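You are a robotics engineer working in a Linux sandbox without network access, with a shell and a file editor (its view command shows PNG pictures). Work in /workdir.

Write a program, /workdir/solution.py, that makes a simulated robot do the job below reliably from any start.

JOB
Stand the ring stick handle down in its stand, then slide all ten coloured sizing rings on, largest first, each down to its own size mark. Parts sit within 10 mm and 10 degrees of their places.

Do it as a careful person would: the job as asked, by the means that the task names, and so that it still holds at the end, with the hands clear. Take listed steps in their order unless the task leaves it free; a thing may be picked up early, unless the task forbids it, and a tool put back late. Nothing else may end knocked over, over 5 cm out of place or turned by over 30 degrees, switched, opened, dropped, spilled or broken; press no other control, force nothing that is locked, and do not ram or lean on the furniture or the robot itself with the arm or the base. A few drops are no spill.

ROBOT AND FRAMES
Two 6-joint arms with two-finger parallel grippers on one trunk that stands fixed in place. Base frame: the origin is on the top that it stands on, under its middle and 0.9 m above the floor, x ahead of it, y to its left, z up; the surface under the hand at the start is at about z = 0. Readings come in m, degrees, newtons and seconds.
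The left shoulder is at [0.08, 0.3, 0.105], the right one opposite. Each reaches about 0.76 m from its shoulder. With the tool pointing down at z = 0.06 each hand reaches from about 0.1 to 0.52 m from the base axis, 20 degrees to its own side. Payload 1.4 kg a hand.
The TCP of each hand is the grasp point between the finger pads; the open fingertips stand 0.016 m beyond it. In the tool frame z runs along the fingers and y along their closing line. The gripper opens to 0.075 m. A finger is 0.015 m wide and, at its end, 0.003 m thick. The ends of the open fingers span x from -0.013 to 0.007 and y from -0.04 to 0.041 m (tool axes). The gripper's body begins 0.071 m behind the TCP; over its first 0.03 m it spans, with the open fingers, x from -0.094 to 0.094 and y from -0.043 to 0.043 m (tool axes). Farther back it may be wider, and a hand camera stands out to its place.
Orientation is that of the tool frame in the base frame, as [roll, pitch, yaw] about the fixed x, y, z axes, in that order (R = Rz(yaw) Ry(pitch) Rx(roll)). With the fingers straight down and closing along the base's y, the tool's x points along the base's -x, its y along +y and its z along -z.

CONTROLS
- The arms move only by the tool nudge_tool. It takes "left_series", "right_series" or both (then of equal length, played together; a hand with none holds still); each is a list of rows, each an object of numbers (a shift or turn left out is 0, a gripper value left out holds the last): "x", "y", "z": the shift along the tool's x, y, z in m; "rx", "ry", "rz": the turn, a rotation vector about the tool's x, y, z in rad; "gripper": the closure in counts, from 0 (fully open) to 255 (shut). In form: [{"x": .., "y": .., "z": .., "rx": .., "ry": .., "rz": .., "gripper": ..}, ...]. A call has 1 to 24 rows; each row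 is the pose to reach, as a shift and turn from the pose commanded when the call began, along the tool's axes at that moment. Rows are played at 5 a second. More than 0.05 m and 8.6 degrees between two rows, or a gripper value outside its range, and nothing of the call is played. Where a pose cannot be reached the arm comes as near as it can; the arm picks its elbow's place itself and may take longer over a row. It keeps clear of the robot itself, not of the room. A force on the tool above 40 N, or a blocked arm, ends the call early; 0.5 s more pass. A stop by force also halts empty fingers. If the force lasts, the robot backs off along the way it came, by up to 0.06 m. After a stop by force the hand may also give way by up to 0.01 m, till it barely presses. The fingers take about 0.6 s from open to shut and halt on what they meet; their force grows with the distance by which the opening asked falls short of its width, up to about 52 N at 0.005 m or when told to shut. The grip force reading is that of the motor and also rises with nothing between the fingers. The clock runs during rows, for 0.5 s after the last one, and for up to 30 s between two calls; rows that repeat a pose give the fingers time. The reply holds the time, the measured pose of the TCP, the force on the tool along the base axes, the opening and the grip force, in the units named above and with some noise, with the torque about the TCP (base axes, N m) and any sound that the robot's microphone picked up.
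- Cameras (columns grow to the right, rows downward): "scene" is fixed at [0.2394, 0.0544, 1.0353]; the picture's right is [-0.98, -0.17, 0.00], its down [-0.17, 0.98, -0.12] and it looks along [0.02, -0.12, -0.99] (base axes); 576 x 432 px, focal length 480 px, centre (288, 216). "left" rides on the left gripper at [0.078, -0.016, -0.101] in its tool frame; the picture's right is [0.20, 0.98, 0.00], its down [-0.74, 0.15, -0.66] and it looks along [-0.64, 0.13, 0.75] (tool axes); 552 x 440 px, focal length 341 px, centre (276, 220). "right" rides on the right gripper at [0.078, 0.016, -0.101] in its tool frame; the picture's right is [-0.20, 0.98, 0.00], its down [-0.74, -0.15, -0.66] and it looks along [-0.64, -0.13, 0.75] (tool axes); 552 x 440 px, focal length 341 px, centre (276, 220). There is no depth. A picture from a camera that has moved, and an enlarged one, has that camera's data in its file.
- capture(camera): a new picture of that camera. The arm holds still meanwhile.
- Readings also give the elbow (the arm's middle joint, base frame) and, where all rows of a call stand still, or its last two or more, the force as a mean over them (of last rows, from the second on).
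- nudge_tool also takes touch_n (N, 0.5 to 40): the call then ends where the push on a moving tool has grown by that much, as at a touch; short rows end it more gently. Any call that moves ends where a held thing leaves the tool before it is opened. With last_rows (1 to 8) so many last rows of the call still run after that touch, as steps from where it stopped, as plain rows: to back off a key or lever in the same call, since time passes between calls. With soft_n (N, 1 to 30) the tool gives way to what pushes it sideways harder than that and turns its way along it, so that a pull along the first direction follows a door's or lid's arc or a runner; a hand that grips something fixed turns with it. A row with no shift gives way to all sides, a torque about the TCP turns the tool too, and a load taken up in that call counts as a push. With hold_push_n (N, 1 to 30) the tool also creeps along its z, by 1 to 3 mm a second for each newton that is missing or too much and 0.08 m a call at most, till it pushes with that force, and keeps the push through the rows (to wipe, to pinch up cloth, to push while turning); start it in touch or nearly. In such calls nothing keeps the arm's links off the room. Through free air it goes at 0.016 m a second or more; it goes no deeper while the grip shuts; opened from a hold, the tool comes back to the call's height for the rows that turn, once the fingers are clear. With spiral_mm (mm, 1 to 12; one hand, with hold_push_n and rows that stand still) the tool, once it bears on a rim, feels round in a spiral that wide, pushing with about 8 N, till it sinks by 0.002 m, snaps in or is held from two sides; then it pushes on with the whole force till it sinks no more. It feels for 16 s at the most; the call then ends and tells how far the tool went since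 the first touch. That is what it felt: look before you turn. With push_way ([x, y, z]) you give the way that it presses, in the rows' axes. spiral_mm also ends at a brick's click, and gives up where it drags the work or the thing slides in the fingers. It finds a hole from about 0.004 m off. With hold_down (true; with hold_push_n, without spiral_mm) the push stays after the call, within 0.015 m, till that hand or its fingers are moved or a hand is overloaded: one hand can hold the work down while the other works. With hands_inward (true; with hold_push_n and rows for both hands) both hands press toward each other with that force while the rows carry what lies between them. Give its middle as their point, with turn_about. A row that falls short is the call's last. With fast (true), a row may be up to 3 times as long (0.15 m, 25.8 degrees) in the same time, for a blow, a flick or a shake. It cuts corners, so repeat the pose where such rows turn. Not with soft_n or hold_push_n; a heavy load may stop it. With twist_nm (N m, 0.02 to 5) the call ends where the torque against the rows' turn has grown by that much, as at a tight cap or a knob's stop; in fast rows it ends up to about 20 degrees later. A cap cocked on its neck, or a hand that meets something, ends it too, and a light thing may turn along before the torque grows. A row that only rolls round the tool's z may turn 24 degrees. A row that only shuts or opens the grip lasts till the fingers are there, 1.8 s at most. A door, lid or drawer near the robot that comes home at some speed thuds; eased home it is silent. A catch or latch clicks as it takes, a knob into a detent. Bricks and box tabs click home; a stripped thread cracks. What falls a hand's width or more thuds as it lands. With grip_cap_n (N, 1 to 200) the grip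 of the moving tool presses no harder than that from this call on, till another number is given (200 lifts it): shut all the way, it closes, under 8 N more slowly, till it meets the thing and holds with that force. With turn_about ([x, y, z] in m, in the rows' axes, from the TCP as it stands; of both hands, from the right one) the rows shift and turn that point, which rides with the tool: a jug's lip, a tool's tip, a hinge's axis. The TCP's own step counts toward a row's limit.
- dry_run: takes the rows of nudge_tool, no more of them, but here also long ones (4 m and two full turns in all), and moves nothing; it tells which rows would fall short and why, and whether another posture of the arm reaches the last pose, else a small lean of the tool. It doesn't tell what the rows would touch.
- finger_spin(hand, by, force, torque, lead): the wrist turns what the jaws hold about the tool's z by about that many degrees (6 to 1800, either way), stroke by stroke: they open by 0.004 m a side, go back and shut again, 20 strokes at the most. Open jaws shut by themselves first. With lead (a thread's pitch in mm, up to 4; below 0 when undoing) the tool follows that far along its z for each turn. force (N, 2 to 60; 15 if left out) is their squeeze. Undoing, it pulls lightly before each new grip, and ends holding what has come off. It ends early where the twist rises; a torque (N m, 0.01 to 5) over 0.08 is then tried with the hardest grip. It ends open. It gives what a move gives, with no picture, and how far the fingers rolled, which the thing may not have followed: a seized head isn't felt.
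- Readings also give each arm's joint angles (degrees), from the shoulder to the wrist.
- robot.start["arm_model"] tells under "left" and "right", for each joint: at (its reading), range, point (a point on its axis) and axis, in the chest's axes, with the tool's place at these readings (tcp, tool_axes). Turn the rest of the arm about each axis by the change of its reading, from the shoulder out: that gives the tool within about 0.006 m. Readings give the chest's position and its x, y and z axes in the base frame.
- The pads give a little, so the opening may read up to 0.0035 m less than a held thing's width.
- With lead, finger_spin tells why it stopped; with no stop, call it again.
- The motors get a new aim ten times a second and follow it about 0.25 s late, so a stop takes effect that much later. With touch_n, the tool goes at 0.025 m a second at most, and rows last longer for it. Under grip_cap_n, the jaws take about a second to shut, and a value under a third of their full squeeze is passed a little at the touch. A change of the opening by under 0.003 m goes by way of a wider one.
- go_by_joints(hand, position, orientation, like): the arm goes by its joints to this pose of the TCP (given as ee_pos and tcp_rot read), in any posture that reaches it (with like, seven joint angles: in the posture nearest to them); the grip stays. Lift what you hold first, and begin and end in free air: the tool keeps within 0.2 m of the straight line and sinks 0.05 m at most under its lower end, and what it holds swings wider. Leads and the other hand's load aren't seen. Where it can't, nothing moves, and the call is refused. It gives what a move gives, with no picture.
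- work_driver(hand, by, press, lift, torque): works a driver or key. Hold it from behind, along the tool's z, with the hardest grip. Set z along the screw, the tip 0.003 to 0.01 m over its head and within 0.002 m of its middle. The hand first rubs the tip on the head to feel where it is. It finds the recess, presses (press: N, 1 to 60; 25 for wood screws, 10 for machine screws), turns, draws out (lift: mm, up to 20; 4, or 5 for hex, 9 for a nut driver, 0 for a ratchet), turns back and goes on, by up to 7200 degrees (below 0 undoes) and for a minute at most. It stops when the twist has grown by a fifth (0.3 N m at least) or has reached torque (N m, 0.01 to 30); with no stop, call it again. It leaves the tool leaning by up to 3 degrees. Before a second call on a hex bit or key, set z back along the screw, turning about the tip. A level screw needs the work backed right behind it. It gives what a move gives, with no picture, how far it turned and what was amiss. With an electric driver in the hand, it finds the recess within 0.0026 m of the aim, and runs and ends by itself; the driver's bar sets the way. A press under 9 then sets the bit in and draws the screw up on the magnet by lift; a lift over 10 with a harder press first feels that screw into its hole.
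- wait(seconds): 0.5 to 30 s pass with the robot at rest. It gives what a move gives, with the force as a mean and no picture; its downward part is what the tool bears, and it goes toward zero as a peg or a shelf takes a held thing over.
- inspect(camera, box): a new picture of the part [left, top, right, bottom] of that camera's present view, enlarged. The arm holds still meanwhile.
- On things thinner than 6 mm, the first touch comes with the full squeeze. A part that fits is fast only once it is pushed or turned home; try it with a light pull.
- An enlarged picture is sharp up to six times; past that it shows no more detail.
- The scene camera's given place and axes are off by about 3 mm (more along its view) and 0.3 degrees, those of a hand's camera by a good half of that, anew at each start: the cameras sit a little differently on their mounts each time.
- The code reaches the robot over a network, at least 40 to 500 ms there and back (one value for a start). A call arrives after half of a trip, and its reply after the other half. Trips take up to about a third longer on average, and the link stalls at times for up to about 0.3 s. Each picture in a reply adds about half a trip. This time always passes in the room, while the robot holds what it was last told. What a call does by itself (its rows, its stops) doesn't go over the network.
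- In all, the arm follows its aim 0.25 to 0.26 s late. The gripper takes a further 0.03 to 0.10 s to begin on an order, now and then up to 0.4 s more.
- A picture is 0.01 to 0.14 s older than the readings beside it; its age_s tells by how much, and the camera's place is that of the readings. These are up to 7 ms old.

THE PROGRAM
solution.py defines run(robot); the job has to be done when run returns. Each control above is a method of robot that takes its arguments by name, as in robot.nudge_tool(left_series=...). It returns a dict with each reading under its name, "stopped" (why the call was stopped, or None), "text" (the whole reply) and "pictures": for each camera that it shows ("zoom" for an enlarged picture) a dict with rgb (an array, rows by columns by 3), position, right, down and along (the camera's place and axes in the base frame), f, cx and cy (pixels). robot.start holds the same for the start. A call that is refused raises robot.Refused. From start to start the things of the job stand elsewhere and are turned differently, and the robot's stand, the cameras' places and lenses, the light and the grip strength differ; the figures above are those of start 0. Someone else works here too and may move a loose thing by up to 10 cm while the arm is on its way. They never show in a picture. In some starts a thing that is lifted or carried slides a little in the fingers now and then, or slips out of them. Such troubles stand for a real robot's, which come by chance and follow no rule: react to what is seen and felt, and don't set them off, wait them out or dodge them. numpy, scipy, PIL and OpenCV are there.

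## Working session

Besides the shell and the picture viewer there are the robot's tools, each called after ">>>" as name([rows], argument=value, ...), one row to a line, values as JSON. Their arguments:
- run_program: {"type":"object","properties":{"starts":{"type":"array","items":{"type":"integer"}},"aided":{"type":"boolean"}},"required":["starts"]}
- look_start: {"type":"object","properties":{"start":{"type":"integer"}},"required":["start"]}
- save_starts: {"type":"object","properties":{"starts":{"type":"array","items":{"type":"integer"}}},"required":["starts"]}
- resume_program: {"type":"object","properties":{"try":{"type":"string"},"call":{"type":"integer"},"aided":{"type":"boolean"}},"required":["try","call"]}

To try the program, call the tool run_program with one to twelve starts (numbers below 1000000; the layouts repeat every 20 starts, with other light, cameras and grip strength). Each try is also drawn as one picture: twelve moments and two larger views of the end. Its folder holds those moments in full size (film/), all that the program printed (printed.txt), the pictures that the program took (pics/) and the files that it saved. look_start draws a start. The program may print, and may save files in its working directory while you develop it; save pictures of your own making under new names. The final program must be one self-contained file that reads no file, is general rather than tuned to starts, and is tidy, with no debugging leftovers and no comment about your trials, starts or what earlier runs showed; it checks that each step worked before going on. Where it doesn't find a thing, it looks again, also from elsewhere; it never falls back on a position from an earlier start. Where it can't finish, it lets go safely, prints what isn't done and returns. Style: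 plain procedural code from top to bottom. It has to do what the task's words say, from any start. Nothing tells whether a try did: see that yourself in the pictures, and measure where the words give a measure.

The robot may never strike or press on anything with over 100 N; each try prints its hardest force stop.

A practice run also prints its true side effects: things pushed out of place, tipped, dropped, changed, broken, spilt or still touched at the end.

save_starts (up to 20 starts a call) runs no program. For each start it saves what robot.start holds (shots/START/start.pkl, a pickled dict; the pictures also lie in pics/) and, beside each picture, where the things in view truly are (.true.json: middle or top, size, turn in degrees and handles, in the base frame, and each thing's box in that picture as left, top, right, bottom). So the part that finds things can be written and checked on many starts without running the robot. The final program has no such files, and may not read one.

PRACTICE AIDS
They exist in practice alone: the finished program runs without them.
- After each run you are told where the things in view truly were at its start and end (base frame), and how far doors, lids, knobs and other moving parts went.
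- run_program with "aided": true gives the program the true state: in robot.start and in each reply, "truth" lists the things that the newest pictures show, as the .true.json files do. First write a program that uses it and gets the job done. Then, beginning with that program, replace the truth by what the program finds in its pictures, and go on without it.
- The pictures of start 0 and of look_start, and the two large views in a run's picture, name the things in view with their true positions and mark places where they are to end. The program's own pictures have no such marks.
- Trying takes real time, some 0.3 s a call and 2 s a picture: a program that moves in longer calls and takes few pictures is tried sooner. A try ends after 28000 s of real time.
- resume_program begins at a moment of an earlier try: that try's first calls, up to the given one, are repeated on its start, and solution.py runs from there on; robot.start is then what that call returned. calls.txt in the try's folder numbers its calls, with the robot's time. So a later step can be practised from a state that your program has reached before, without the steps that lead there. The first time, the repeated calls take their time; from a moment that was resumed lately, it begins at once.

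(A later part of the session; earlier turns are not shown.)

```bash
cd /workdir && cat src/p5_stick.py src/p7_job.py src/p4b_bench.py
```

```text
# ---------------------------------------------------------------- the stick

def stick_grasps(job, tip, axis):
    """Ways to take the lying stick at its balance point, with the camera over its tip or over its handle."""
    grasps = []
    for arm in job.arms:
        for about, tilt in ((0, 15), (0, 25), (0, 32), (0, 38), (180, 0), (180, 15)):
            axes = leaning(np.degrees(np.arctan2(axis[1], axis[0])) + about, tilt)
            point = tip + STICK_BALANCE * axis
            hold = hold_point(axes, point[2])
            q = inverse(arm, point - axes @ hold, axes)
            if joint_margin(q) > 3 and clearance(job, arm, q)[0] > 0:
                grasps.append(SimpleNamespace(arm=arm, q=q, hold=hold, way=axis @ axes, tilt=tilt, hole=job.stand))
    return grasps


def handle_end(grasp):
    return grasp.hold + (STICK_LENGTH - STICK_BALANCE) * grasp.way


def upright_posture(job, grasp, axes, height):
    """The posture, with the tool turned about so, that has the handle's end this high over the stand's hole.

    The loaded wrist bends a little, so its camera sees the hole aside; the stick is leant to make up for that.
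    """
    up = unit(job.stand + 0.16 * UP - grasp.hole)
    axes = onto(axes @ grasp.way, -up) @ axes
    return inverse(grasp.arm, grasp.hole + height * up - axes @ handle_end(grasp), axes)


def plan_stick(job, tip, axis):
    """The grasp and the tool's axes over the stand that leave the joints the most room.

    The axes are None where the grasp only serves to move the stick to a better place.
    """
    plans = [(-np.inf, None, None)]
    for grasp in stick_grasps(job, tip, axis):
        plans.append((joint_margin(grasp.q) - 200, grasp, None))
        for heading in range(0, 360, 5):
            axes = rot("z", heading) @ onto(grasp.way, -UP)
            postures = [upright_posture(job, grasp, axes, height) for height in (0.035, -0.055)]
            room = min(map(joint_margin, [grasp.q, *postures]))
            if (room > 2 and clearance(job, grasp.arm, postures[1])[0] > 0.005
                    and in_view(hand_view(job, grasp.arm, postures[0]), job.stand, 20)):
                plans.append((room - 0.7 * max(grasp.tilt - 32, 0), grasp, axes))
    return max(plans, key=itemgetter(0))[1:]


def holds_stick(arm):
    return 0.012 < arm.width < 0.028


def take_stick(job, grasp):
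    """Go over the stick, check that it is still there, take it and lift it."""
    arm, (tip, axis) = grasp.arm, job.stick
    point, end = tip + STICK_BALANCE * axis, tip + STICK_LENGTH * axis
    if not travel(job, arm, swung(arm, grasp.q, grasp.hold, 0.05, SHOULDER)):
        return False
    pic = look(job, arm, end - 0.04 * axis, 0.09)
    seen, _, score = fit_outline(pic, partial(handle_lines, side=arm.side), end, [axis], 0.008, 0.01)
    shift = halfway_in_depth(pic, seen, end) - end
    keep(job,'collar',pic,stick=(tip,axis));print('   collar',job.robot.n,round(score,2),shift*1e3)  # DEBUG
    if score < 0.55:
        return False
    line_up(job, arm, grasp.hold, point + shift, SHOULDER, 0.002)
    touch_down(job, arm, grasp.hold, point[2] + min(shift[2], 0))
    set_fingers(job, arm, 0)
    if not holds_stick(arm):
        set_fingers(job, arm, STICK_OPENING)
    else:
        grasp.way = axis @ forward(arm, angles(arm))[1]
        arm.weight = STICK_WEIGHT
        arm.load = np.array([[*(grasp.hold + (from_tip - STICK_BALANCE) * grasp.way), 0.014]
                             for from_tip in np.linspace(0.01, 0.278, 13)])
    swing(job, arm, grasp.hold, 0.1, SHOULDER, 0.4)
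    return holds_stick(arm)


def sight_handle(job, grasp, reach):
    """Look along the held stick for where it lies in the hand and where the stand's hole is."""
    arm = grasp.arm
    tcp, axes = forward(arm, angles(arm))
    end, way = tcp + axes @ handle_end(grasp), axes @ grasp.way
    pic = look(job, arm, end, 0.09)
    leans = [axes @ rot("y", pitch) @ grasp.way for pitch in np.linspace(-500, 500, 7) * reach]
    fits = [fit_outline(pic, partial(handle_lines, side=arm.side), end + slid * way, leans, reach, 0.02)
            for slid in np.linspace(-1, 2, 4) * reach]
    e0,w0=end,way  # DEBUG
    end, way, end_score = max(fits, key=itemgetter(2))
    bright = dict(pic, rgb=3 * pic["rgb"])
    hole, _, hole_score = fit_outline(bright, partial(mouth_lines, side=arm.side), grasp.hole, [UP], reach, 0.01)
    keep(job,'handle',pic,end=e0,way=w0,hole=grasp.hole,fit=(end,way,hole));print('   handle',job.robot.n,np.round([end_score,hole_score],2),((end-e0)*1e3).round(1),angle_between(way,w0).round(1),((at_height(pic,hole,grasp.hole[2])-job.stand)*1e3).round(1),TRUTH.get('ring stick',{}).get('foot_top_z'),end[2].round(3))  # DEBUG
    if end_score > 0.45:
        grasp.way = way @ axes
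        grasp.hold = (end - tcp) @ axes - (STICK_LENGTH - STICK_BALANCE) * grasp.way
    if hole_score > 0.42:
        grasp.hole = at_height(pic, hole, grasp.hole[2])
    return end_score > 0.45 and hole_score > 0.42 and holds_stick(arm)


def aim_handle(job, grasp, axes):
    """Bring the handle's end close over the hole; returns whether both are seen."""
    follow(job, grasp.arm, [upright_posture(job, grasp, axes, 0.026)], 0.3)
    if not sight_handle(job, grasp, 0.012):
        return False
    follow(job, grasp.arm, [upright_posture(job, grasp, axes, 0.013)], 0.3)
    for _ in range(5):
        if not sight_handle(job, grasp, 0.004):
            return False
        if line_up(job, grasp.arm, handle_end(grasp), grasp.hole, SHOULDER, 0.0008):
            break
    return True


def sink_handle(job, grasp):
    """Lower the stick step by step for as long as it follows; returns how far below the rim its end got."""
    arm, end = grasp.arm, handle_end(grasp)
    swing(job, arm, end, grasp.hole[2] - 0.01, SHOULDER, 0.08, free=False)
    axes = forward(arm, angles(arm))[1]
    for depth in (0.017, 0.026, 0.04, HOLE_DEPTH + 0.01):
        follow(job, arm, [upright_posture(job, grasp, axes, -depth)], 0.1, free=False)
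        print('   sink',depth,(tool_point(arm, angles(arm), end)-grasp.hole)*1e3)  # DEBUG
        if height_of(arm, end) > grasp.hole[2] - 0.6 * depth + 0.001:
            break
    return grasp.hole[2] - height_of(arm, end)


def lower_into_stand(job, grasp, axes):
    """Set the handle into the hole; where it meets the rim instead, note the rim's height and aim again."""
    if not travel(job, grasp.arm, upright_posture(job, grasp, axes, 0.035), 0.6):
        return False
    for _ in range(8):
        if not holds_stick(grasp.arm):
            break
        if aim_handle(job, grasp, axes):
            depth = sink_handle(job, grasp)
            if depth > 0.7 * HOLE_DEPTH:
                return True
            if depth < 0.012:
                grasp.hole = grasp.hole - (depth - 0.0015) * UP
            follow(job, grasp.arm, [upright_posture(job, grasp, axes, height) for height in (0.01, 0.035)], 0.2, free=False)
    return False


def lay_stick_down(job, grasp):
    """Lay the held stick on a bare stretch of the bench, if possible one from which a hand can stand it up."""
    arm, (tip, axis) = grasp.arm, job.stick
    point, taken = tip + STICK_BALANCE * axis, forward(arm, grasp.q)[1]
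    taken = onto(taken @ grasp.way, axis) @ taken
    turns = [rot("z", degrees) for degrees in sorted(range(-165, 181, 15), key=abs)]
    for spot, about in [*product(free_spots(job, point, point[2]), turns), (point, turns[0])]:
        axes, ends = about @ taken, spot + np.outer([-STICK_BALANCE, STICK_LENGTH - STICK_BALANCE], about @ axis)
        q = inverse(arm, spot - axes @ grasp.hold, axes)
        suits = (joint_margin(q) > 8 and room_at(job, np.linspace(*ends, 20)).min() > 0.04
                 and plan_stick(job, ends[0], about @ axis)[1] is not None)
        if (suits or spot is point) and q is not None and travel(job, arm, swung(arm, q, grasp.hold, 0.07, SHOULDER), 0.6):
            print('   lay stick',spot,about@axis)  # DEBUG
            touch_down(job, arm, grasp.hold, spot[2])
            let_go(job, arm, STICK_OPENING)
            swing(job, arm, grasp.hold, 0.06, SHOULDER, 0.4)
            return


def stand_stick(job):
    """Get the stick into its stand, handle down."""
    for _ in range(6):
        if not search(job, "stand", "stick"):
            break
        for arm in job.arms:
            set_fingers(job, arm, STICK_OPENING)
        grasp, axes = plan_stick(job, *job.stick)
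        if grasp is None:
            break
        print('== stick',job.robot.n,grasp.arm.hand,grasp.tilt,grasp.q.round(),axes is not None)  # DEBUG
        if take_stick(job, grasp) and axes is not None and lower_into_stand(job, grasp, axes):
            let_go(job, grasp.arm, 0.055)
            back_away(job, grasp.arm, 0.07)
        elif holds_stick(grasp.arm):
            lay_stick_down(job, grasp)
        else:
            let_go(job, grasp.arm, STICK_OPENING)
        job.tip = tip_over(job.stand)
        if holds_stick(grasp.arm) or not park(job):
            break
        if locate_tip(job):
            return True
        job.tip = None
    return False


# ---------------------------------------------------------------- the job

def get_ready(job):
    """Clear the view, look over the bench and calibrate the arms on what lies there."""
    take_readings(job, job.robot.start)
    for arm in job.arms:
        anchor(job, arm)
    park(job)
    above = overview(job)
    survey(job, above)
    return calibrate(job, above)


def run(robot):
    job = SimpleNamespace(robot=robot, arms=[make_arm("left", 1), make_arm("right", -1)], stand=None, tip=None,
                          loose=list(SIZES), scene_error=np.zeros(6), chance=np.random.default_rng(0))
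    standing = get_ready(job) and stand_stick(job)
    save(job)  # DEBUG
    while standing and job.loose and place_ring(job, job.loose[0]):
        job.loose.pop(0)
        save(job)  # DEBUG
    if not park(job):
        print("Not done: the hands are not clear of the work.")
    if not standing or not locate_tip(job):
        print("Not done: the stick is not seen standing in its stand.")
    if job.loose:
        print("Not done: these rings are not at their marks:", ", ".join(job.loose))
# ---------------------------------------------------------------- what lies where

def survey(job, above, close_ups=()):
    """Note where everything lies, going by the picture that shows it best; returns each thing's score."""
    job.boards, job.rings, scores = find_boards(above), {}, dict.fromkeys([*job.loose, "stand", "stick"], FOUND)
    for pic in (above, *close_ups):
        for name, (top, score) in find_rings(pic, BENCH, job.loose).items():
            if score > scores[name]:
                job.rings[name], scores[name] = resting_place(pic, job.boards, top), score
        if job.tip is None:
            stand, score = find_stand(pic, BENCH)
            if score > scores["stand"]:
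                job.stand, scores["stand"] = stand, score
            *stick, score = find_lying_stick(pic, BENCH)
            if score > scores["stick"]:
                job.stick, scores["stick"] = stick, score
    known = [(ring, ring + UP, 0.02) for ring in job.rings.values()]
    if job.stand is not None:
        known.append((job.stand, job.stand - UP, 0.07))
    if job.tip is not None:
        known.append((job.stand * [1, 1, 0], at_height(above, job.tip, 0), 0.03))
    elif scores["stick"] > FOUND:
        known.append((job.stick[0], job.stick[0] + STICK_LENGTH * job.stick[1], 0.028))
    job.clutter = cKDTree(find_clutter(above, job.boards, known))
    print('survey',job.robot.n,len(job.boards),{k:round(float(v),2) for k,v in scores.items()})  # DEBUG
    return scores


def look_round(job):
    """Steep views of the bench from both hands, for what the scene camera doesn't show."""
    pics = []
    for arm in job.arms:
        for bends, way in (([-38, 112, 85], 1), ([8, 68, 85], -1)):
            for bearing in range(-90, 91, 30)[::way]:
                q = np.array([bearing, *bends, 90, 0.0])
                if min(clearance(job, arm, q)) > 0.03 and travel(job, arm, q):
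                    pic = job.robot.capture(camera=arm.hand)["pictures"][arm.hand]
                    pics.append(evened(dict(pic, rgb=pic["rgb"][:int(pic["cy"])], **camera_pose(arm, angles(arm)))))
                    keep(job,'round',pics[-1])  # DEBUG
        park(job)
    return pics


def search(job, *names):
    """Look over the bench for these things: from above and, where that leaves a doubt, from the hands."""
    park(job)
    above = overview(job)
    keep(job,'above',above)  # DEBUG
    scores = survey(job, above)
    if min(scores[name] for name in names) < SURE:
        scores = survey(job, above, look_round(job))
    return min(scores[name] for name in names) > FOUND


def locate_ring(job, name):
    """Check that a ring lies where it was last seen, or else search for it."""
    if name in job.rings:
        pic = from_above(job, job.rings[name], 0.22)
        top, score = find_rings(pic, box_around(job.rings[name], 0.04), [name])[name]
        print('ring',name,round(score,2),(resting_place(pic,job.boards,top)-job.rings[name])*1e3)  # DEBUG
        if score > SURE and np.linalg.norm(top - job.rings[name]) < 0.012:
            job.rings[name] = resting_place(pic, job.boards, top)
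            return True
    return search(job, name)


def locate_tip(job):
    """Check from above that the stick stands upright in its stand, and note where its tip is."""
    for anew in (False, True):
        stand = find_stand(overview(job), BENCH)[0] if anew else job.stand
        expected = tip_over(stand)
        pic = from_above(job, expected, 0.08)
        tip, score = find_tip(pic, expected, 0.03)
        keep(job,'tipscene',pic,fit=tip);print('tip',round(score,2),(tip-expected)*1e3)  # DEBUG
        if score > SURE:
            job.tip, job.stand = tip, stand + tip - expected
            return True
    return False


def room_at(job, points):
    """How far points of the bench are from the nearest thing on it; zero where the scene camera doesn't see them."""
    room = [job.clutter.query(points)[0], beyond_boards(job.boards, points) + 0.01,
            np.linalg.norm(points - job.stand, axis=1) - 0.08]
    room += [np.linalg.norm(points - ring, axis=1) for ring in job.rings.values()]
    return np.min(room, 0) * in_view(job.robot.start["pictures"]["scene"], points, 25)


def free_spots(job, near, height):
    """Points at a height over bare places of the bench, the nearest first."""
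    spots = np.mgrid[0.2:0.52:0.03, -0.6:0.61:0.03, height:1].reshape(3, -1).T
    spots = spots[room_at(job, spots) > 0.045]
    return spots[np.argsort(np.linalg.norm(spots - near, axis=1))]
```

```bash
cd /workdir && cat src/p4_look.py; cat dbg.py; cat brief.sh; cat ed.py
```

```text
# ---------------------------------------------------------------- looking

def zoom_box(pic, point, size):
    """The part of a camera's view that shows a thing of this size round a point."""
    whole = np.array(pic["rgb"].shape[1::-1], float)
    part = whole * np.clip(size * pic["f"] / max((point - pic["position"]) @ pic["along"], 0.05) / whole[1], 1 / 6, 1)
    corner = np.clip(project(pic, point) - part / 2, 0, whole - part)
    return [int(round(edge)) for edge in (*corner, *(corner + part))]


def hand_view(job, arm, q):
    return dict(job.robot.start["pictures"][arm.hand], **camera_pose(arm, q))


def look(job, arm, point=None, size=None):
    """A picture of a hand's camera with its calibrated place, enlarged round a point if one is given."""
    if point is None:
        pic = job.robot.capture(camera=arm.hand)["pictures"][arm.hand]
    else:
        box = zoom_box(hand_view(job, arm, angles(arm)), point, size)
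        pic = job.robot.inspect(camera=arm.hand, box=box)["pictures"]["zoom"]
    return dict(balanced(pic), **camera_pose(arm, angles(arm)))


def from_above(job, point, size):
    """An enlarged picture of the scene camera round a point."""
    box = zoom_box(dict(job.robot.start["pictures"]["scene"], **scene_pose(job, job.scene_error)), point, size)
    return evened(dict(job.robot.inspect(camera="scene", box=box)["pictures"]["zoom"], **scene_pose(job, job.scene_error)))


def watch(job, worker, postures, point):
    """Bring the idle hand's camera to where it sees a point from the side, clear of the working arm's postures."""
    arm, before = other_arm(job, worker), worker.reading
    centres, radii = arm_balls(worker, postures[0])
    beside = np.linalg.norm(centres - point, axis=1) > 0.06
    own_way = unit((point - camera_pose(worker, postures[0])["position"])[:2])
    options = []
    for q in job.chance.uniform([-40, -50, 30, -30, 50, -20], [110, 40, 150, 82, 130, 20], (6000, 6)):
        pic = hand_view(job, arm, q)
        way = point - pic["position"]
        if in_view(pic, point, 55) and project(pic, point)[1] < 0.6 * pic["cy"] and joint_margin(q) > 8:
            options.append((max(np.linalg.norm(way), 0.25) + 0.7 * abs(unit(way)[2] + 0.2)
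                            + 0.5 * (unit(way[:2]) @ own_way) ** 2, q, pic["position"]))
    for _, q, eye in sorted(options, key=itemgetter(0)):
        room = []
        for worker.reading in postures:
            room.append(min(clearance(job, arm, q)))
        worker.reading = before
        in_sight = (gap_to_segment(centres, eye, point) - radii)[beside].min() > 0.005
        if min(room) > 0.06 and in_sight and travel(job, arm, q):
            return True
    return False


def scene_pose(job, error):
    """The scene camera's place after a shift and a turn of the one that it is said to have."""
    given = job.robot.start["pictures"]["scene"]
    pose = {name: turn(np.radians(error[3:])) @ given[name] for name in ("right", "down", "along")}
    return dict(pose, position=given["position"] + error[:3])


def overview(job):
    """The whole bench from above, put together from enlarged pictures with their exposures evened out."""
    whole = job.robot.capture(camera="scene")["pictures"]["scene"]
    height, width = whole["rgb"].shape[:2]
    rows = []
    for top in range(0, height, height // 4):
        rows.append([])
        for left in range(0, width, width // 4):
            box = [left, top, left + width // 4, top + height // 4]
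            tile = job.robot.inspect(camera="scene", box=box)["pictures"]["zoom"]["rgb"].astype(np.float32)
            small = cv2.resize(tile, None, fx=0.25, fy=0.25, interpolation=cv2.INTER_AREA)
            rows[-1].append(tile * np.median((whole["rgb"][top:box[3], left:box[2]] + 1.0) / (small + 1)))
    return evened(dict(scene_pose(job, job.scene_error), rgb=np.vstack([np.hstack(row) for row in rows]),
                       f=4 * whole["f"], cx=4 * whole["cx"], cy=4 * whole["cy"]))


# ---------------------------------------------------------------- calibration

# How far each unknown may be off. An arm: six joint zeros, the give of five gears, the place and the tilt
# of its foot and the aim of its camera. The scene camera: its place and its aim.
ARM_DOUBT = np.array([0.7, 1, 1.5, 3, 2, 3, 0.04, 0.08, 0.15, 0.5, 0.7, 0.03, 0.03, 0.03, 0.5, 1, 0.2, 0.2, 0.2])
SCENE_DOUBT = np.array([0.003, 0.003, 0.006, 0.3, 0.3, 0.3])


def adjusted(arm, error):
    """A copy of the arm with these errors allowed for; its camera swings about the pads that it sees."""
    zeros, flex, shift, tilt, aim = np.split(error, [6, 11, 14, 16])
    arm, aim = copy(arm), turn(np.radians(aim))
    arm.offsets, arm.flex = arm.offsets + zeros, arm.flex + [0, *flex]
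    arm.root, arm.base = arm.root + shift, turn(np.radians([*tilt, 0])) @ arm.base
    arm.lens, arm.mount = aim @ arm.lens, PAD_CORNER + aim @ (arm.mount - PAD_CORNER)
    return arm


def drift_at_home(arm):
    """How far the tool lies from where it is read in the middle of its range, where the readings are best."""
    true = forward(arm, HOME + arm.offsets + arm.flex * weight_torque(arm, HOME))[0]
    return true - forward(make_arm(arm.hand, arm.side), HOME)[0]


def pad_corner_ray(pics, corner):
    """The sight line to the end of a finger pad, from pictures of it before different backgrounds."""
    red = cv2.GaussianBlur(np.max([pic["rgb"][..., 0] for pic in pics], 0), (0, 0), 1)
    labels = cv2.connectedComponents(np.uint8(red < np.percentile(red, [3, 60]).mean()))[1]
    on_finger = labels[-1][labels[-1] > 0]
    pixels = np.argwhere(labels == np.bincount(on_finger, minlength=1).argmax())[:, ::-1]
    inward = unit(project(pics[0], PAD_CORNER) - project(pics[0], corner))
    onward = np.sign(corner[1]) * np.array([-inward[1], inward[0]])
    return ray(pics[0], pixels[np.argsort(pixels @ (inward + 0.8 * onward))[-5:]].mean(0))


def find_mount(job, arm):
    """Find where the camera sits on the hand: where its sight lines to both open pads meet."""
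    corners = [PAD_CORNER + [0, side * OPENING / 2, 0] for side in (-1, 1)]
    on_tool = dict(zip(("right", "down", "along"), arm.lens.T), position=arm.mount)
    boxes = [zoom_box(dict(job.robot.start["pictures"][arm.hand], **on_tool), corner, 0.03) for corner in corners]
    pics = [], []
    for bearing in (-40, -20, 0, 20):
        travel(job, arm, np.array([bearing, -15, 95, 82, 90, 0.0]))
        for box, taken in zip(boxes, pics):
            pic = job.robot.inspect(camera=arm.hand, box=box)["pictures"]["zoom"]
            taken.append(dict(balanced(pic), **on_tool))
    flat = [np.eye(3) - np.outer(way, way) for way in map(pad_corner_ray, pics, corners)]
    mount = np.linalg.solve(sum(flat), sum(m @ corner for m, corner in zip(flat, corners)))
    print('mount',mount,flat[0]@(mount-corners[0]))  # DEBUG
    if np.linalg.norm(mount - arm.mount) < 0.012:
        arm.mount = mount


def landmarks(job, above):
    """The rings and the boards' labels as the scene camera shows them, for the hands' cameras to find."""
    marks = [SimpleNamespace(name=name, point=point, patch=None) for name, point in job.rings.items()]
    for point in (label for board in job.boards for label in board.labels):
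        patch = top_view(above, box_around(point - 0.00025, 0.02), BOARD_TOP, 0.0005)[0][:80, :80]
        marks.append(SimpleNamespace(name=None, point=point, patch=cv2.resize(patch, (40, 40), interpolation=cv2.INTER_AREA)))
    return marks


def well_seen(pic, points):
    distance = np.linalg.norm(points - pic["position"], axis=-1)
    return in_view(pic, points, 10) & (distance < 0.65) & (pic["position"][2] > 0.42 * distance)


def telling_postures(job, arm, marks, count):
    """Postures from which the landmarks tell the most about the arm's errors."""
    points = np.reshape([mark.point for mark in marks], (-1, 3))
    nudged = [adjusted(arm, error) for error in np.diag(ARM_DOUBT / 100)]
    options = []
    for q in job.chance.uniform([-35, -30, 30, 10, 50, -80], [80, 50, 120, 82, 130, 80], (4000, 6)):
        pic = hand_view(job, arm, q)
        seen = points[well_seen(pic, points) & (project(pic, points)[:, 1] < 0.95 * pic["cy"])]
        if len(options) < 150 and len(seen) >= 4 and min(clearance(job, arm, q)) > 0.08:
            pixels = [project(hand_view(job, a, q + a.offsets + a.flex * weight_torque(arm, q)), seen).ravel()
                      for a in [arm, *nudged]]
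            slopes = 100 * (np.array(pixels[1:]) - pixels[0])
            options.append((q, slopes @ slopes.T))
    known, chosen = np.eye(len(ARM_DOUBT)), []
    while options and len(chosen) < count:
        q, told = options.pop(np.argmax([np.linalg.slogdet(known + told)[1] for _, told in options]))
        known, chosen = known + told, chosen + [q]
    return sorted(chosen, key=lambda q: q[5])


def sightings(pic, marks, reach):
    """Indices of the landmarks found within so many pixels of their expected places, and their pixels."""
    found = []
    for index, mark in enumerate(marks):
        if not well_seen(pic, mark.point):
            continue
        if mark.name is None:
            span = 1.2 * reach / pic["f"] * np.linalg.norm(mark.point - pic["position"])
            pixel, score = match_label(pic, mark.patch, mark.point, round(span, 3))
            sure = score > 0.75
        else:
            pixel, score = match_ring(pic, mark.name, mark.point, reach)
            sure = score > 0.3 and (mark.name in HUES or reach < 10)
        if sure:
            found.append((index, *pixel))
    found = np.reshape(found, (-1, 3))
    return found[:, 0].astype(int), found[:, 1:]


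def fit_errors(job, above, marks, views):
    """The errors of both arms and of the scene camera that make all pictures agree."""
    doubt = np.concatenate([ARM_DOUBT, ARM_DOUBT, SCENE_DOUBT])
    points = np.array([mark.point for mark in marks])
    from_above = project(above, points)

    def unpack(unknowns):
        left, right, scene = np.split(unknowns * doubt, [len(ARM_DOUBT), 2 * len(ARM_DOUBT)])
        pic = dict(above, **scene_pose(job, job.scene_error + scene))
        rays = ray(pic, from_above)
        places = pic["position"] + rays * (points[:, 2:] - pic["position"][2]) / rays[:, 2:]
        arms = [adjusted(view.arm, left if view.arm.hand == "left" else right) for view in views]
        pics = [dict(view.pic, **camera_pose(arm, angles(arm))) for view, arm in zip(views, arms)]
        return (left, right, scene), places, pics

    def misfit(unknowns, found, scatter):
        errors, places, pics = unpack(unknowns)
        drifts = [drift_at_home(adjusted(arm, error)) / 0.004 for arm, error in zip(job.arms, errors)]
        off = np.concatenate([(project(pic, places[which]) - pixels).ravel()
                              for pic, (which, pixels) in zip(pics, found)])
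        return np.concatenate([off / scatter / (1 + (off / scatter) ** 2) ** 0.25, unknowns, *drifts])

    unknowns = np.zeros(len(doubt))
    for reach, scatter in ((50, 4), (20, 1), (8, 0.5)):
        _, places, pics = unpack(unknowns)
        for mark, place in zip(marks, places):
            mark.point = place
        found = [sightings(pic, marks, reach) for pic in pics]
        unknowns = least_squares(misfit, unknowns, args=(found, scatter), max_nfev=12).x
    errors, places, pics = unpack(unknowns)
    if len(sys.argv)>1 and 'runs' in sys.argv[1]: [print(v.arm.hand[0],v.arm.reading.round(),' '.join('%s(%.1f,%.1f)'%((marks[i].name or 'L')[:2],*(p-project(pic,places[i]))) for i,p in zip(w,px))) for v,pic,(w,px) in zip(views,pics,found)]  # DEBUG
    agreeing = [(np.linalg.norm(project(pic, places[which]) - pixels, axis=1) < 1.5).sum()
                for pic, (which, pixels) in zip(pics, found)]
    return errors, np.array(agreeing)


def calibrate(job, above):
    """Find the errors of both arms from what their cameras see of the bench; returns whether it all agrees."""
    marks, views = landmarks(job, above), []
    for _ in range(3):
        for arm in job.arms:
            find_mount(job, arm)
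            for q in telling_postures(job, arm, marks, 14):
                if travel(job, arm, q):
                    views.append(SimpleNamespace(arm=copy(arm), pic=look(job, arm)))
            park(job)
        if not views:
            break
        errors, agreeing = fit_errors(job, above, [copy(mark) for mark in marks], views)
        print('cal',agreeing,*errors,sep='\n')  # DEBUG
        if all(agreeing @ [view.arm.hand == arm.hand for view in views] >= 20 for arm in job.arms):
            for arm, error in zip(job.arms, errors):
                vars(arm).update(vars(adjusted(arm, error)))
            job.scene_error = job.scene_error + errors[2]
            return True
    return False



# ======== development only
import pickle,time,builtins,traceback
np.set_printoptions(precision=3,suppress=True,linewidth=200)
LOG=[];FR=[];TRUTH={};GRIP2=[3]
class Spy:
    def __init__(s,r,n=0):
        s._r=r;s.start=r.start;s.Refused=r.Refused;s.n=n;s.last=r.start;s.note(r.start)
    def note(s,r):
        for t in r.get('truth') or []: TRUTH[t['name']]=t
    def __getattr__(s,k):
        f=getattr(s._r,k)
        def g(**a):
            s.n+=1;r=f(**a);s.note(r)
            if 'left_width' in r: s.last=r
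            if r.get('stopped'): print('   STOPPED',s.n,r['stopped'])
            for l in r.get('text','').splitlines():
                if 'sound' in l or 'heard' in l or 'thud' in l: print('   SOUND',s.n,l[:200])
            return r
        return g
def keep(job,tag,pic=None,**k):
    if pic is not None:
        fn='k%03d_%s.png'%(len(LOG),tag);cv2.imwrite(fn,np.uint8(np.clip(pic['rgb'][...,::-1]*255+.5,0,255)));pic=dict(pic,rgb=None,file=fn)
    LOG.append(dict(tag=tag,pic=pic,n=job.robot.n,arms=[copy(a) for a in job.arms],truth=dict(TRUTH),stand=job.stand,tip=job.tip,**k))
def save(job): pickle.dump(dict(vars(job),robot={'pictures':{k:dict(p,rgb=p['rgb']*0) for k,p in job.robot.start['pictures'].items()}}),open('job%d.pk'%job.robot.n,'wb'))
def dump(): pickle.dump(FR,open('fr.pk','wb'));pickle.dump(LOG,open('log.pkl','wb'))
def tru(n): return np.array(TRUTH[n if 'stick' in n else n+' sizing ring']['centre'])
def rel(n): return '%s/%s'%(((tru(n)-tru('ring stick')-.145*UP)*1e3).round(),TRUTH[n+' sizing ring'].get('tilt')) if TRUTH else ''
def print(*a,**k):
    if str(a[0]).startswith(('Not done','The ')): builtins.print(*a)
    with open('out.txt','a') as f: builtins.print(*a,file=f,**k)
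real_run=run
def run(robot):
    try: real_run(Spy(robot))
    except Exception: builtins.print(''.join(traceback.format_exc().splitlines(True)[-9:]))
    print('cpu',time.process_time());dump()
    if TRUTH: print('END',[round((tru(n)[2]-TIP_HEIGHT+mark_depth(n))*1e3) if n+' sizing ring' in TRUTH else None for n in SIZES])
# compact digest of a run's log
python3 - "$@" <<'P'
import sys,re
for d in sys.argv[1:]:
    o=[d]
    for l in open(d+'/out.txt'):
        w=l.split()
        if not w: continue
        k=w[0]
        if k=='==': o.append('\n '+w[1]+'@'+w[2]+w[3][0]+w[4]+('/'+w[5] if w[1]!='stick' else ''))
        elif k=='survey': o.append('SURVEY')
        elif k=='collar': o.append('c'+w[2])
        elif k=='handle': o.append('h')
        elif k=='sink': o.append('sink%d'%float(l.split(']')[0].split()[-1]))
        elif k=='hover': o.append('H'+w[2][1:])
        elif k=='width' and abs(float(w[1])+.001)>.003: o.append('MISS')
        elif k=='held' and float(w[1])<.5: o.append('held'+w[1])
        elif k=='sight':
            m=min(map(float,l.split('[')[1].split(']')[0].split()));o.append('s' if m>=.4 else 'S!')
        elif k=='tip' and w[1]=='score': o.append('T!')
        elif k=='tip' and float(w[1])<.6: o.append('TIP'+w[1])
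        elif k=='on': o.append('on%d'%float(l.split(']')[0].split()[-1]))
        elif k=='low': o.append('low%d'%float(l.split(']')[0].split()[-1]))
        elif k=='seat': o.append('seat%.1f'%float(l.split(']')[0].split('[')[1]) if int(w[-1])>0 else '.')
        elif k in('STOPPED','SOUND','lay','set','Not','END','The','blob','edge'): o.append('<'+l.strip()[:110]+'>')
        elif k=='no': o.append('NOROUTE')
    print(re.sub(r'(?<=\b[hs]) (?=[hs] )','',' '.join(o)).replace('. .','..').replace('. .','..'))
P
import re,glob
def _f(test):
    fs=[f for f in sorted(glob.glob('/workdir/src/p*.py')) if test(open(f).read())];assert len(fs)==1,fs;return fs[0]
def sub(a,b):
    try: f=_f(lambda s:a in s)
    except AssertionError: print('NOT FOUND/AMBIGUOUS',a);raise
    s=open(f).read();open(f,'w').write(s.replace(a,b))
def func(name,new):
    pat=r'^def %s\(.*?\n\n\n(?=\S|\Z)'%name;f=_f(lambda s:re.search(pat,s,re.S|re.M));s=open(f).read();m=re.search(pat,s,re.S|re.M)
    open(f,'w').write(s[:m.start()]+(new.strip('\n')+'\n\n\n' if new else '')+s[m.end():])
```

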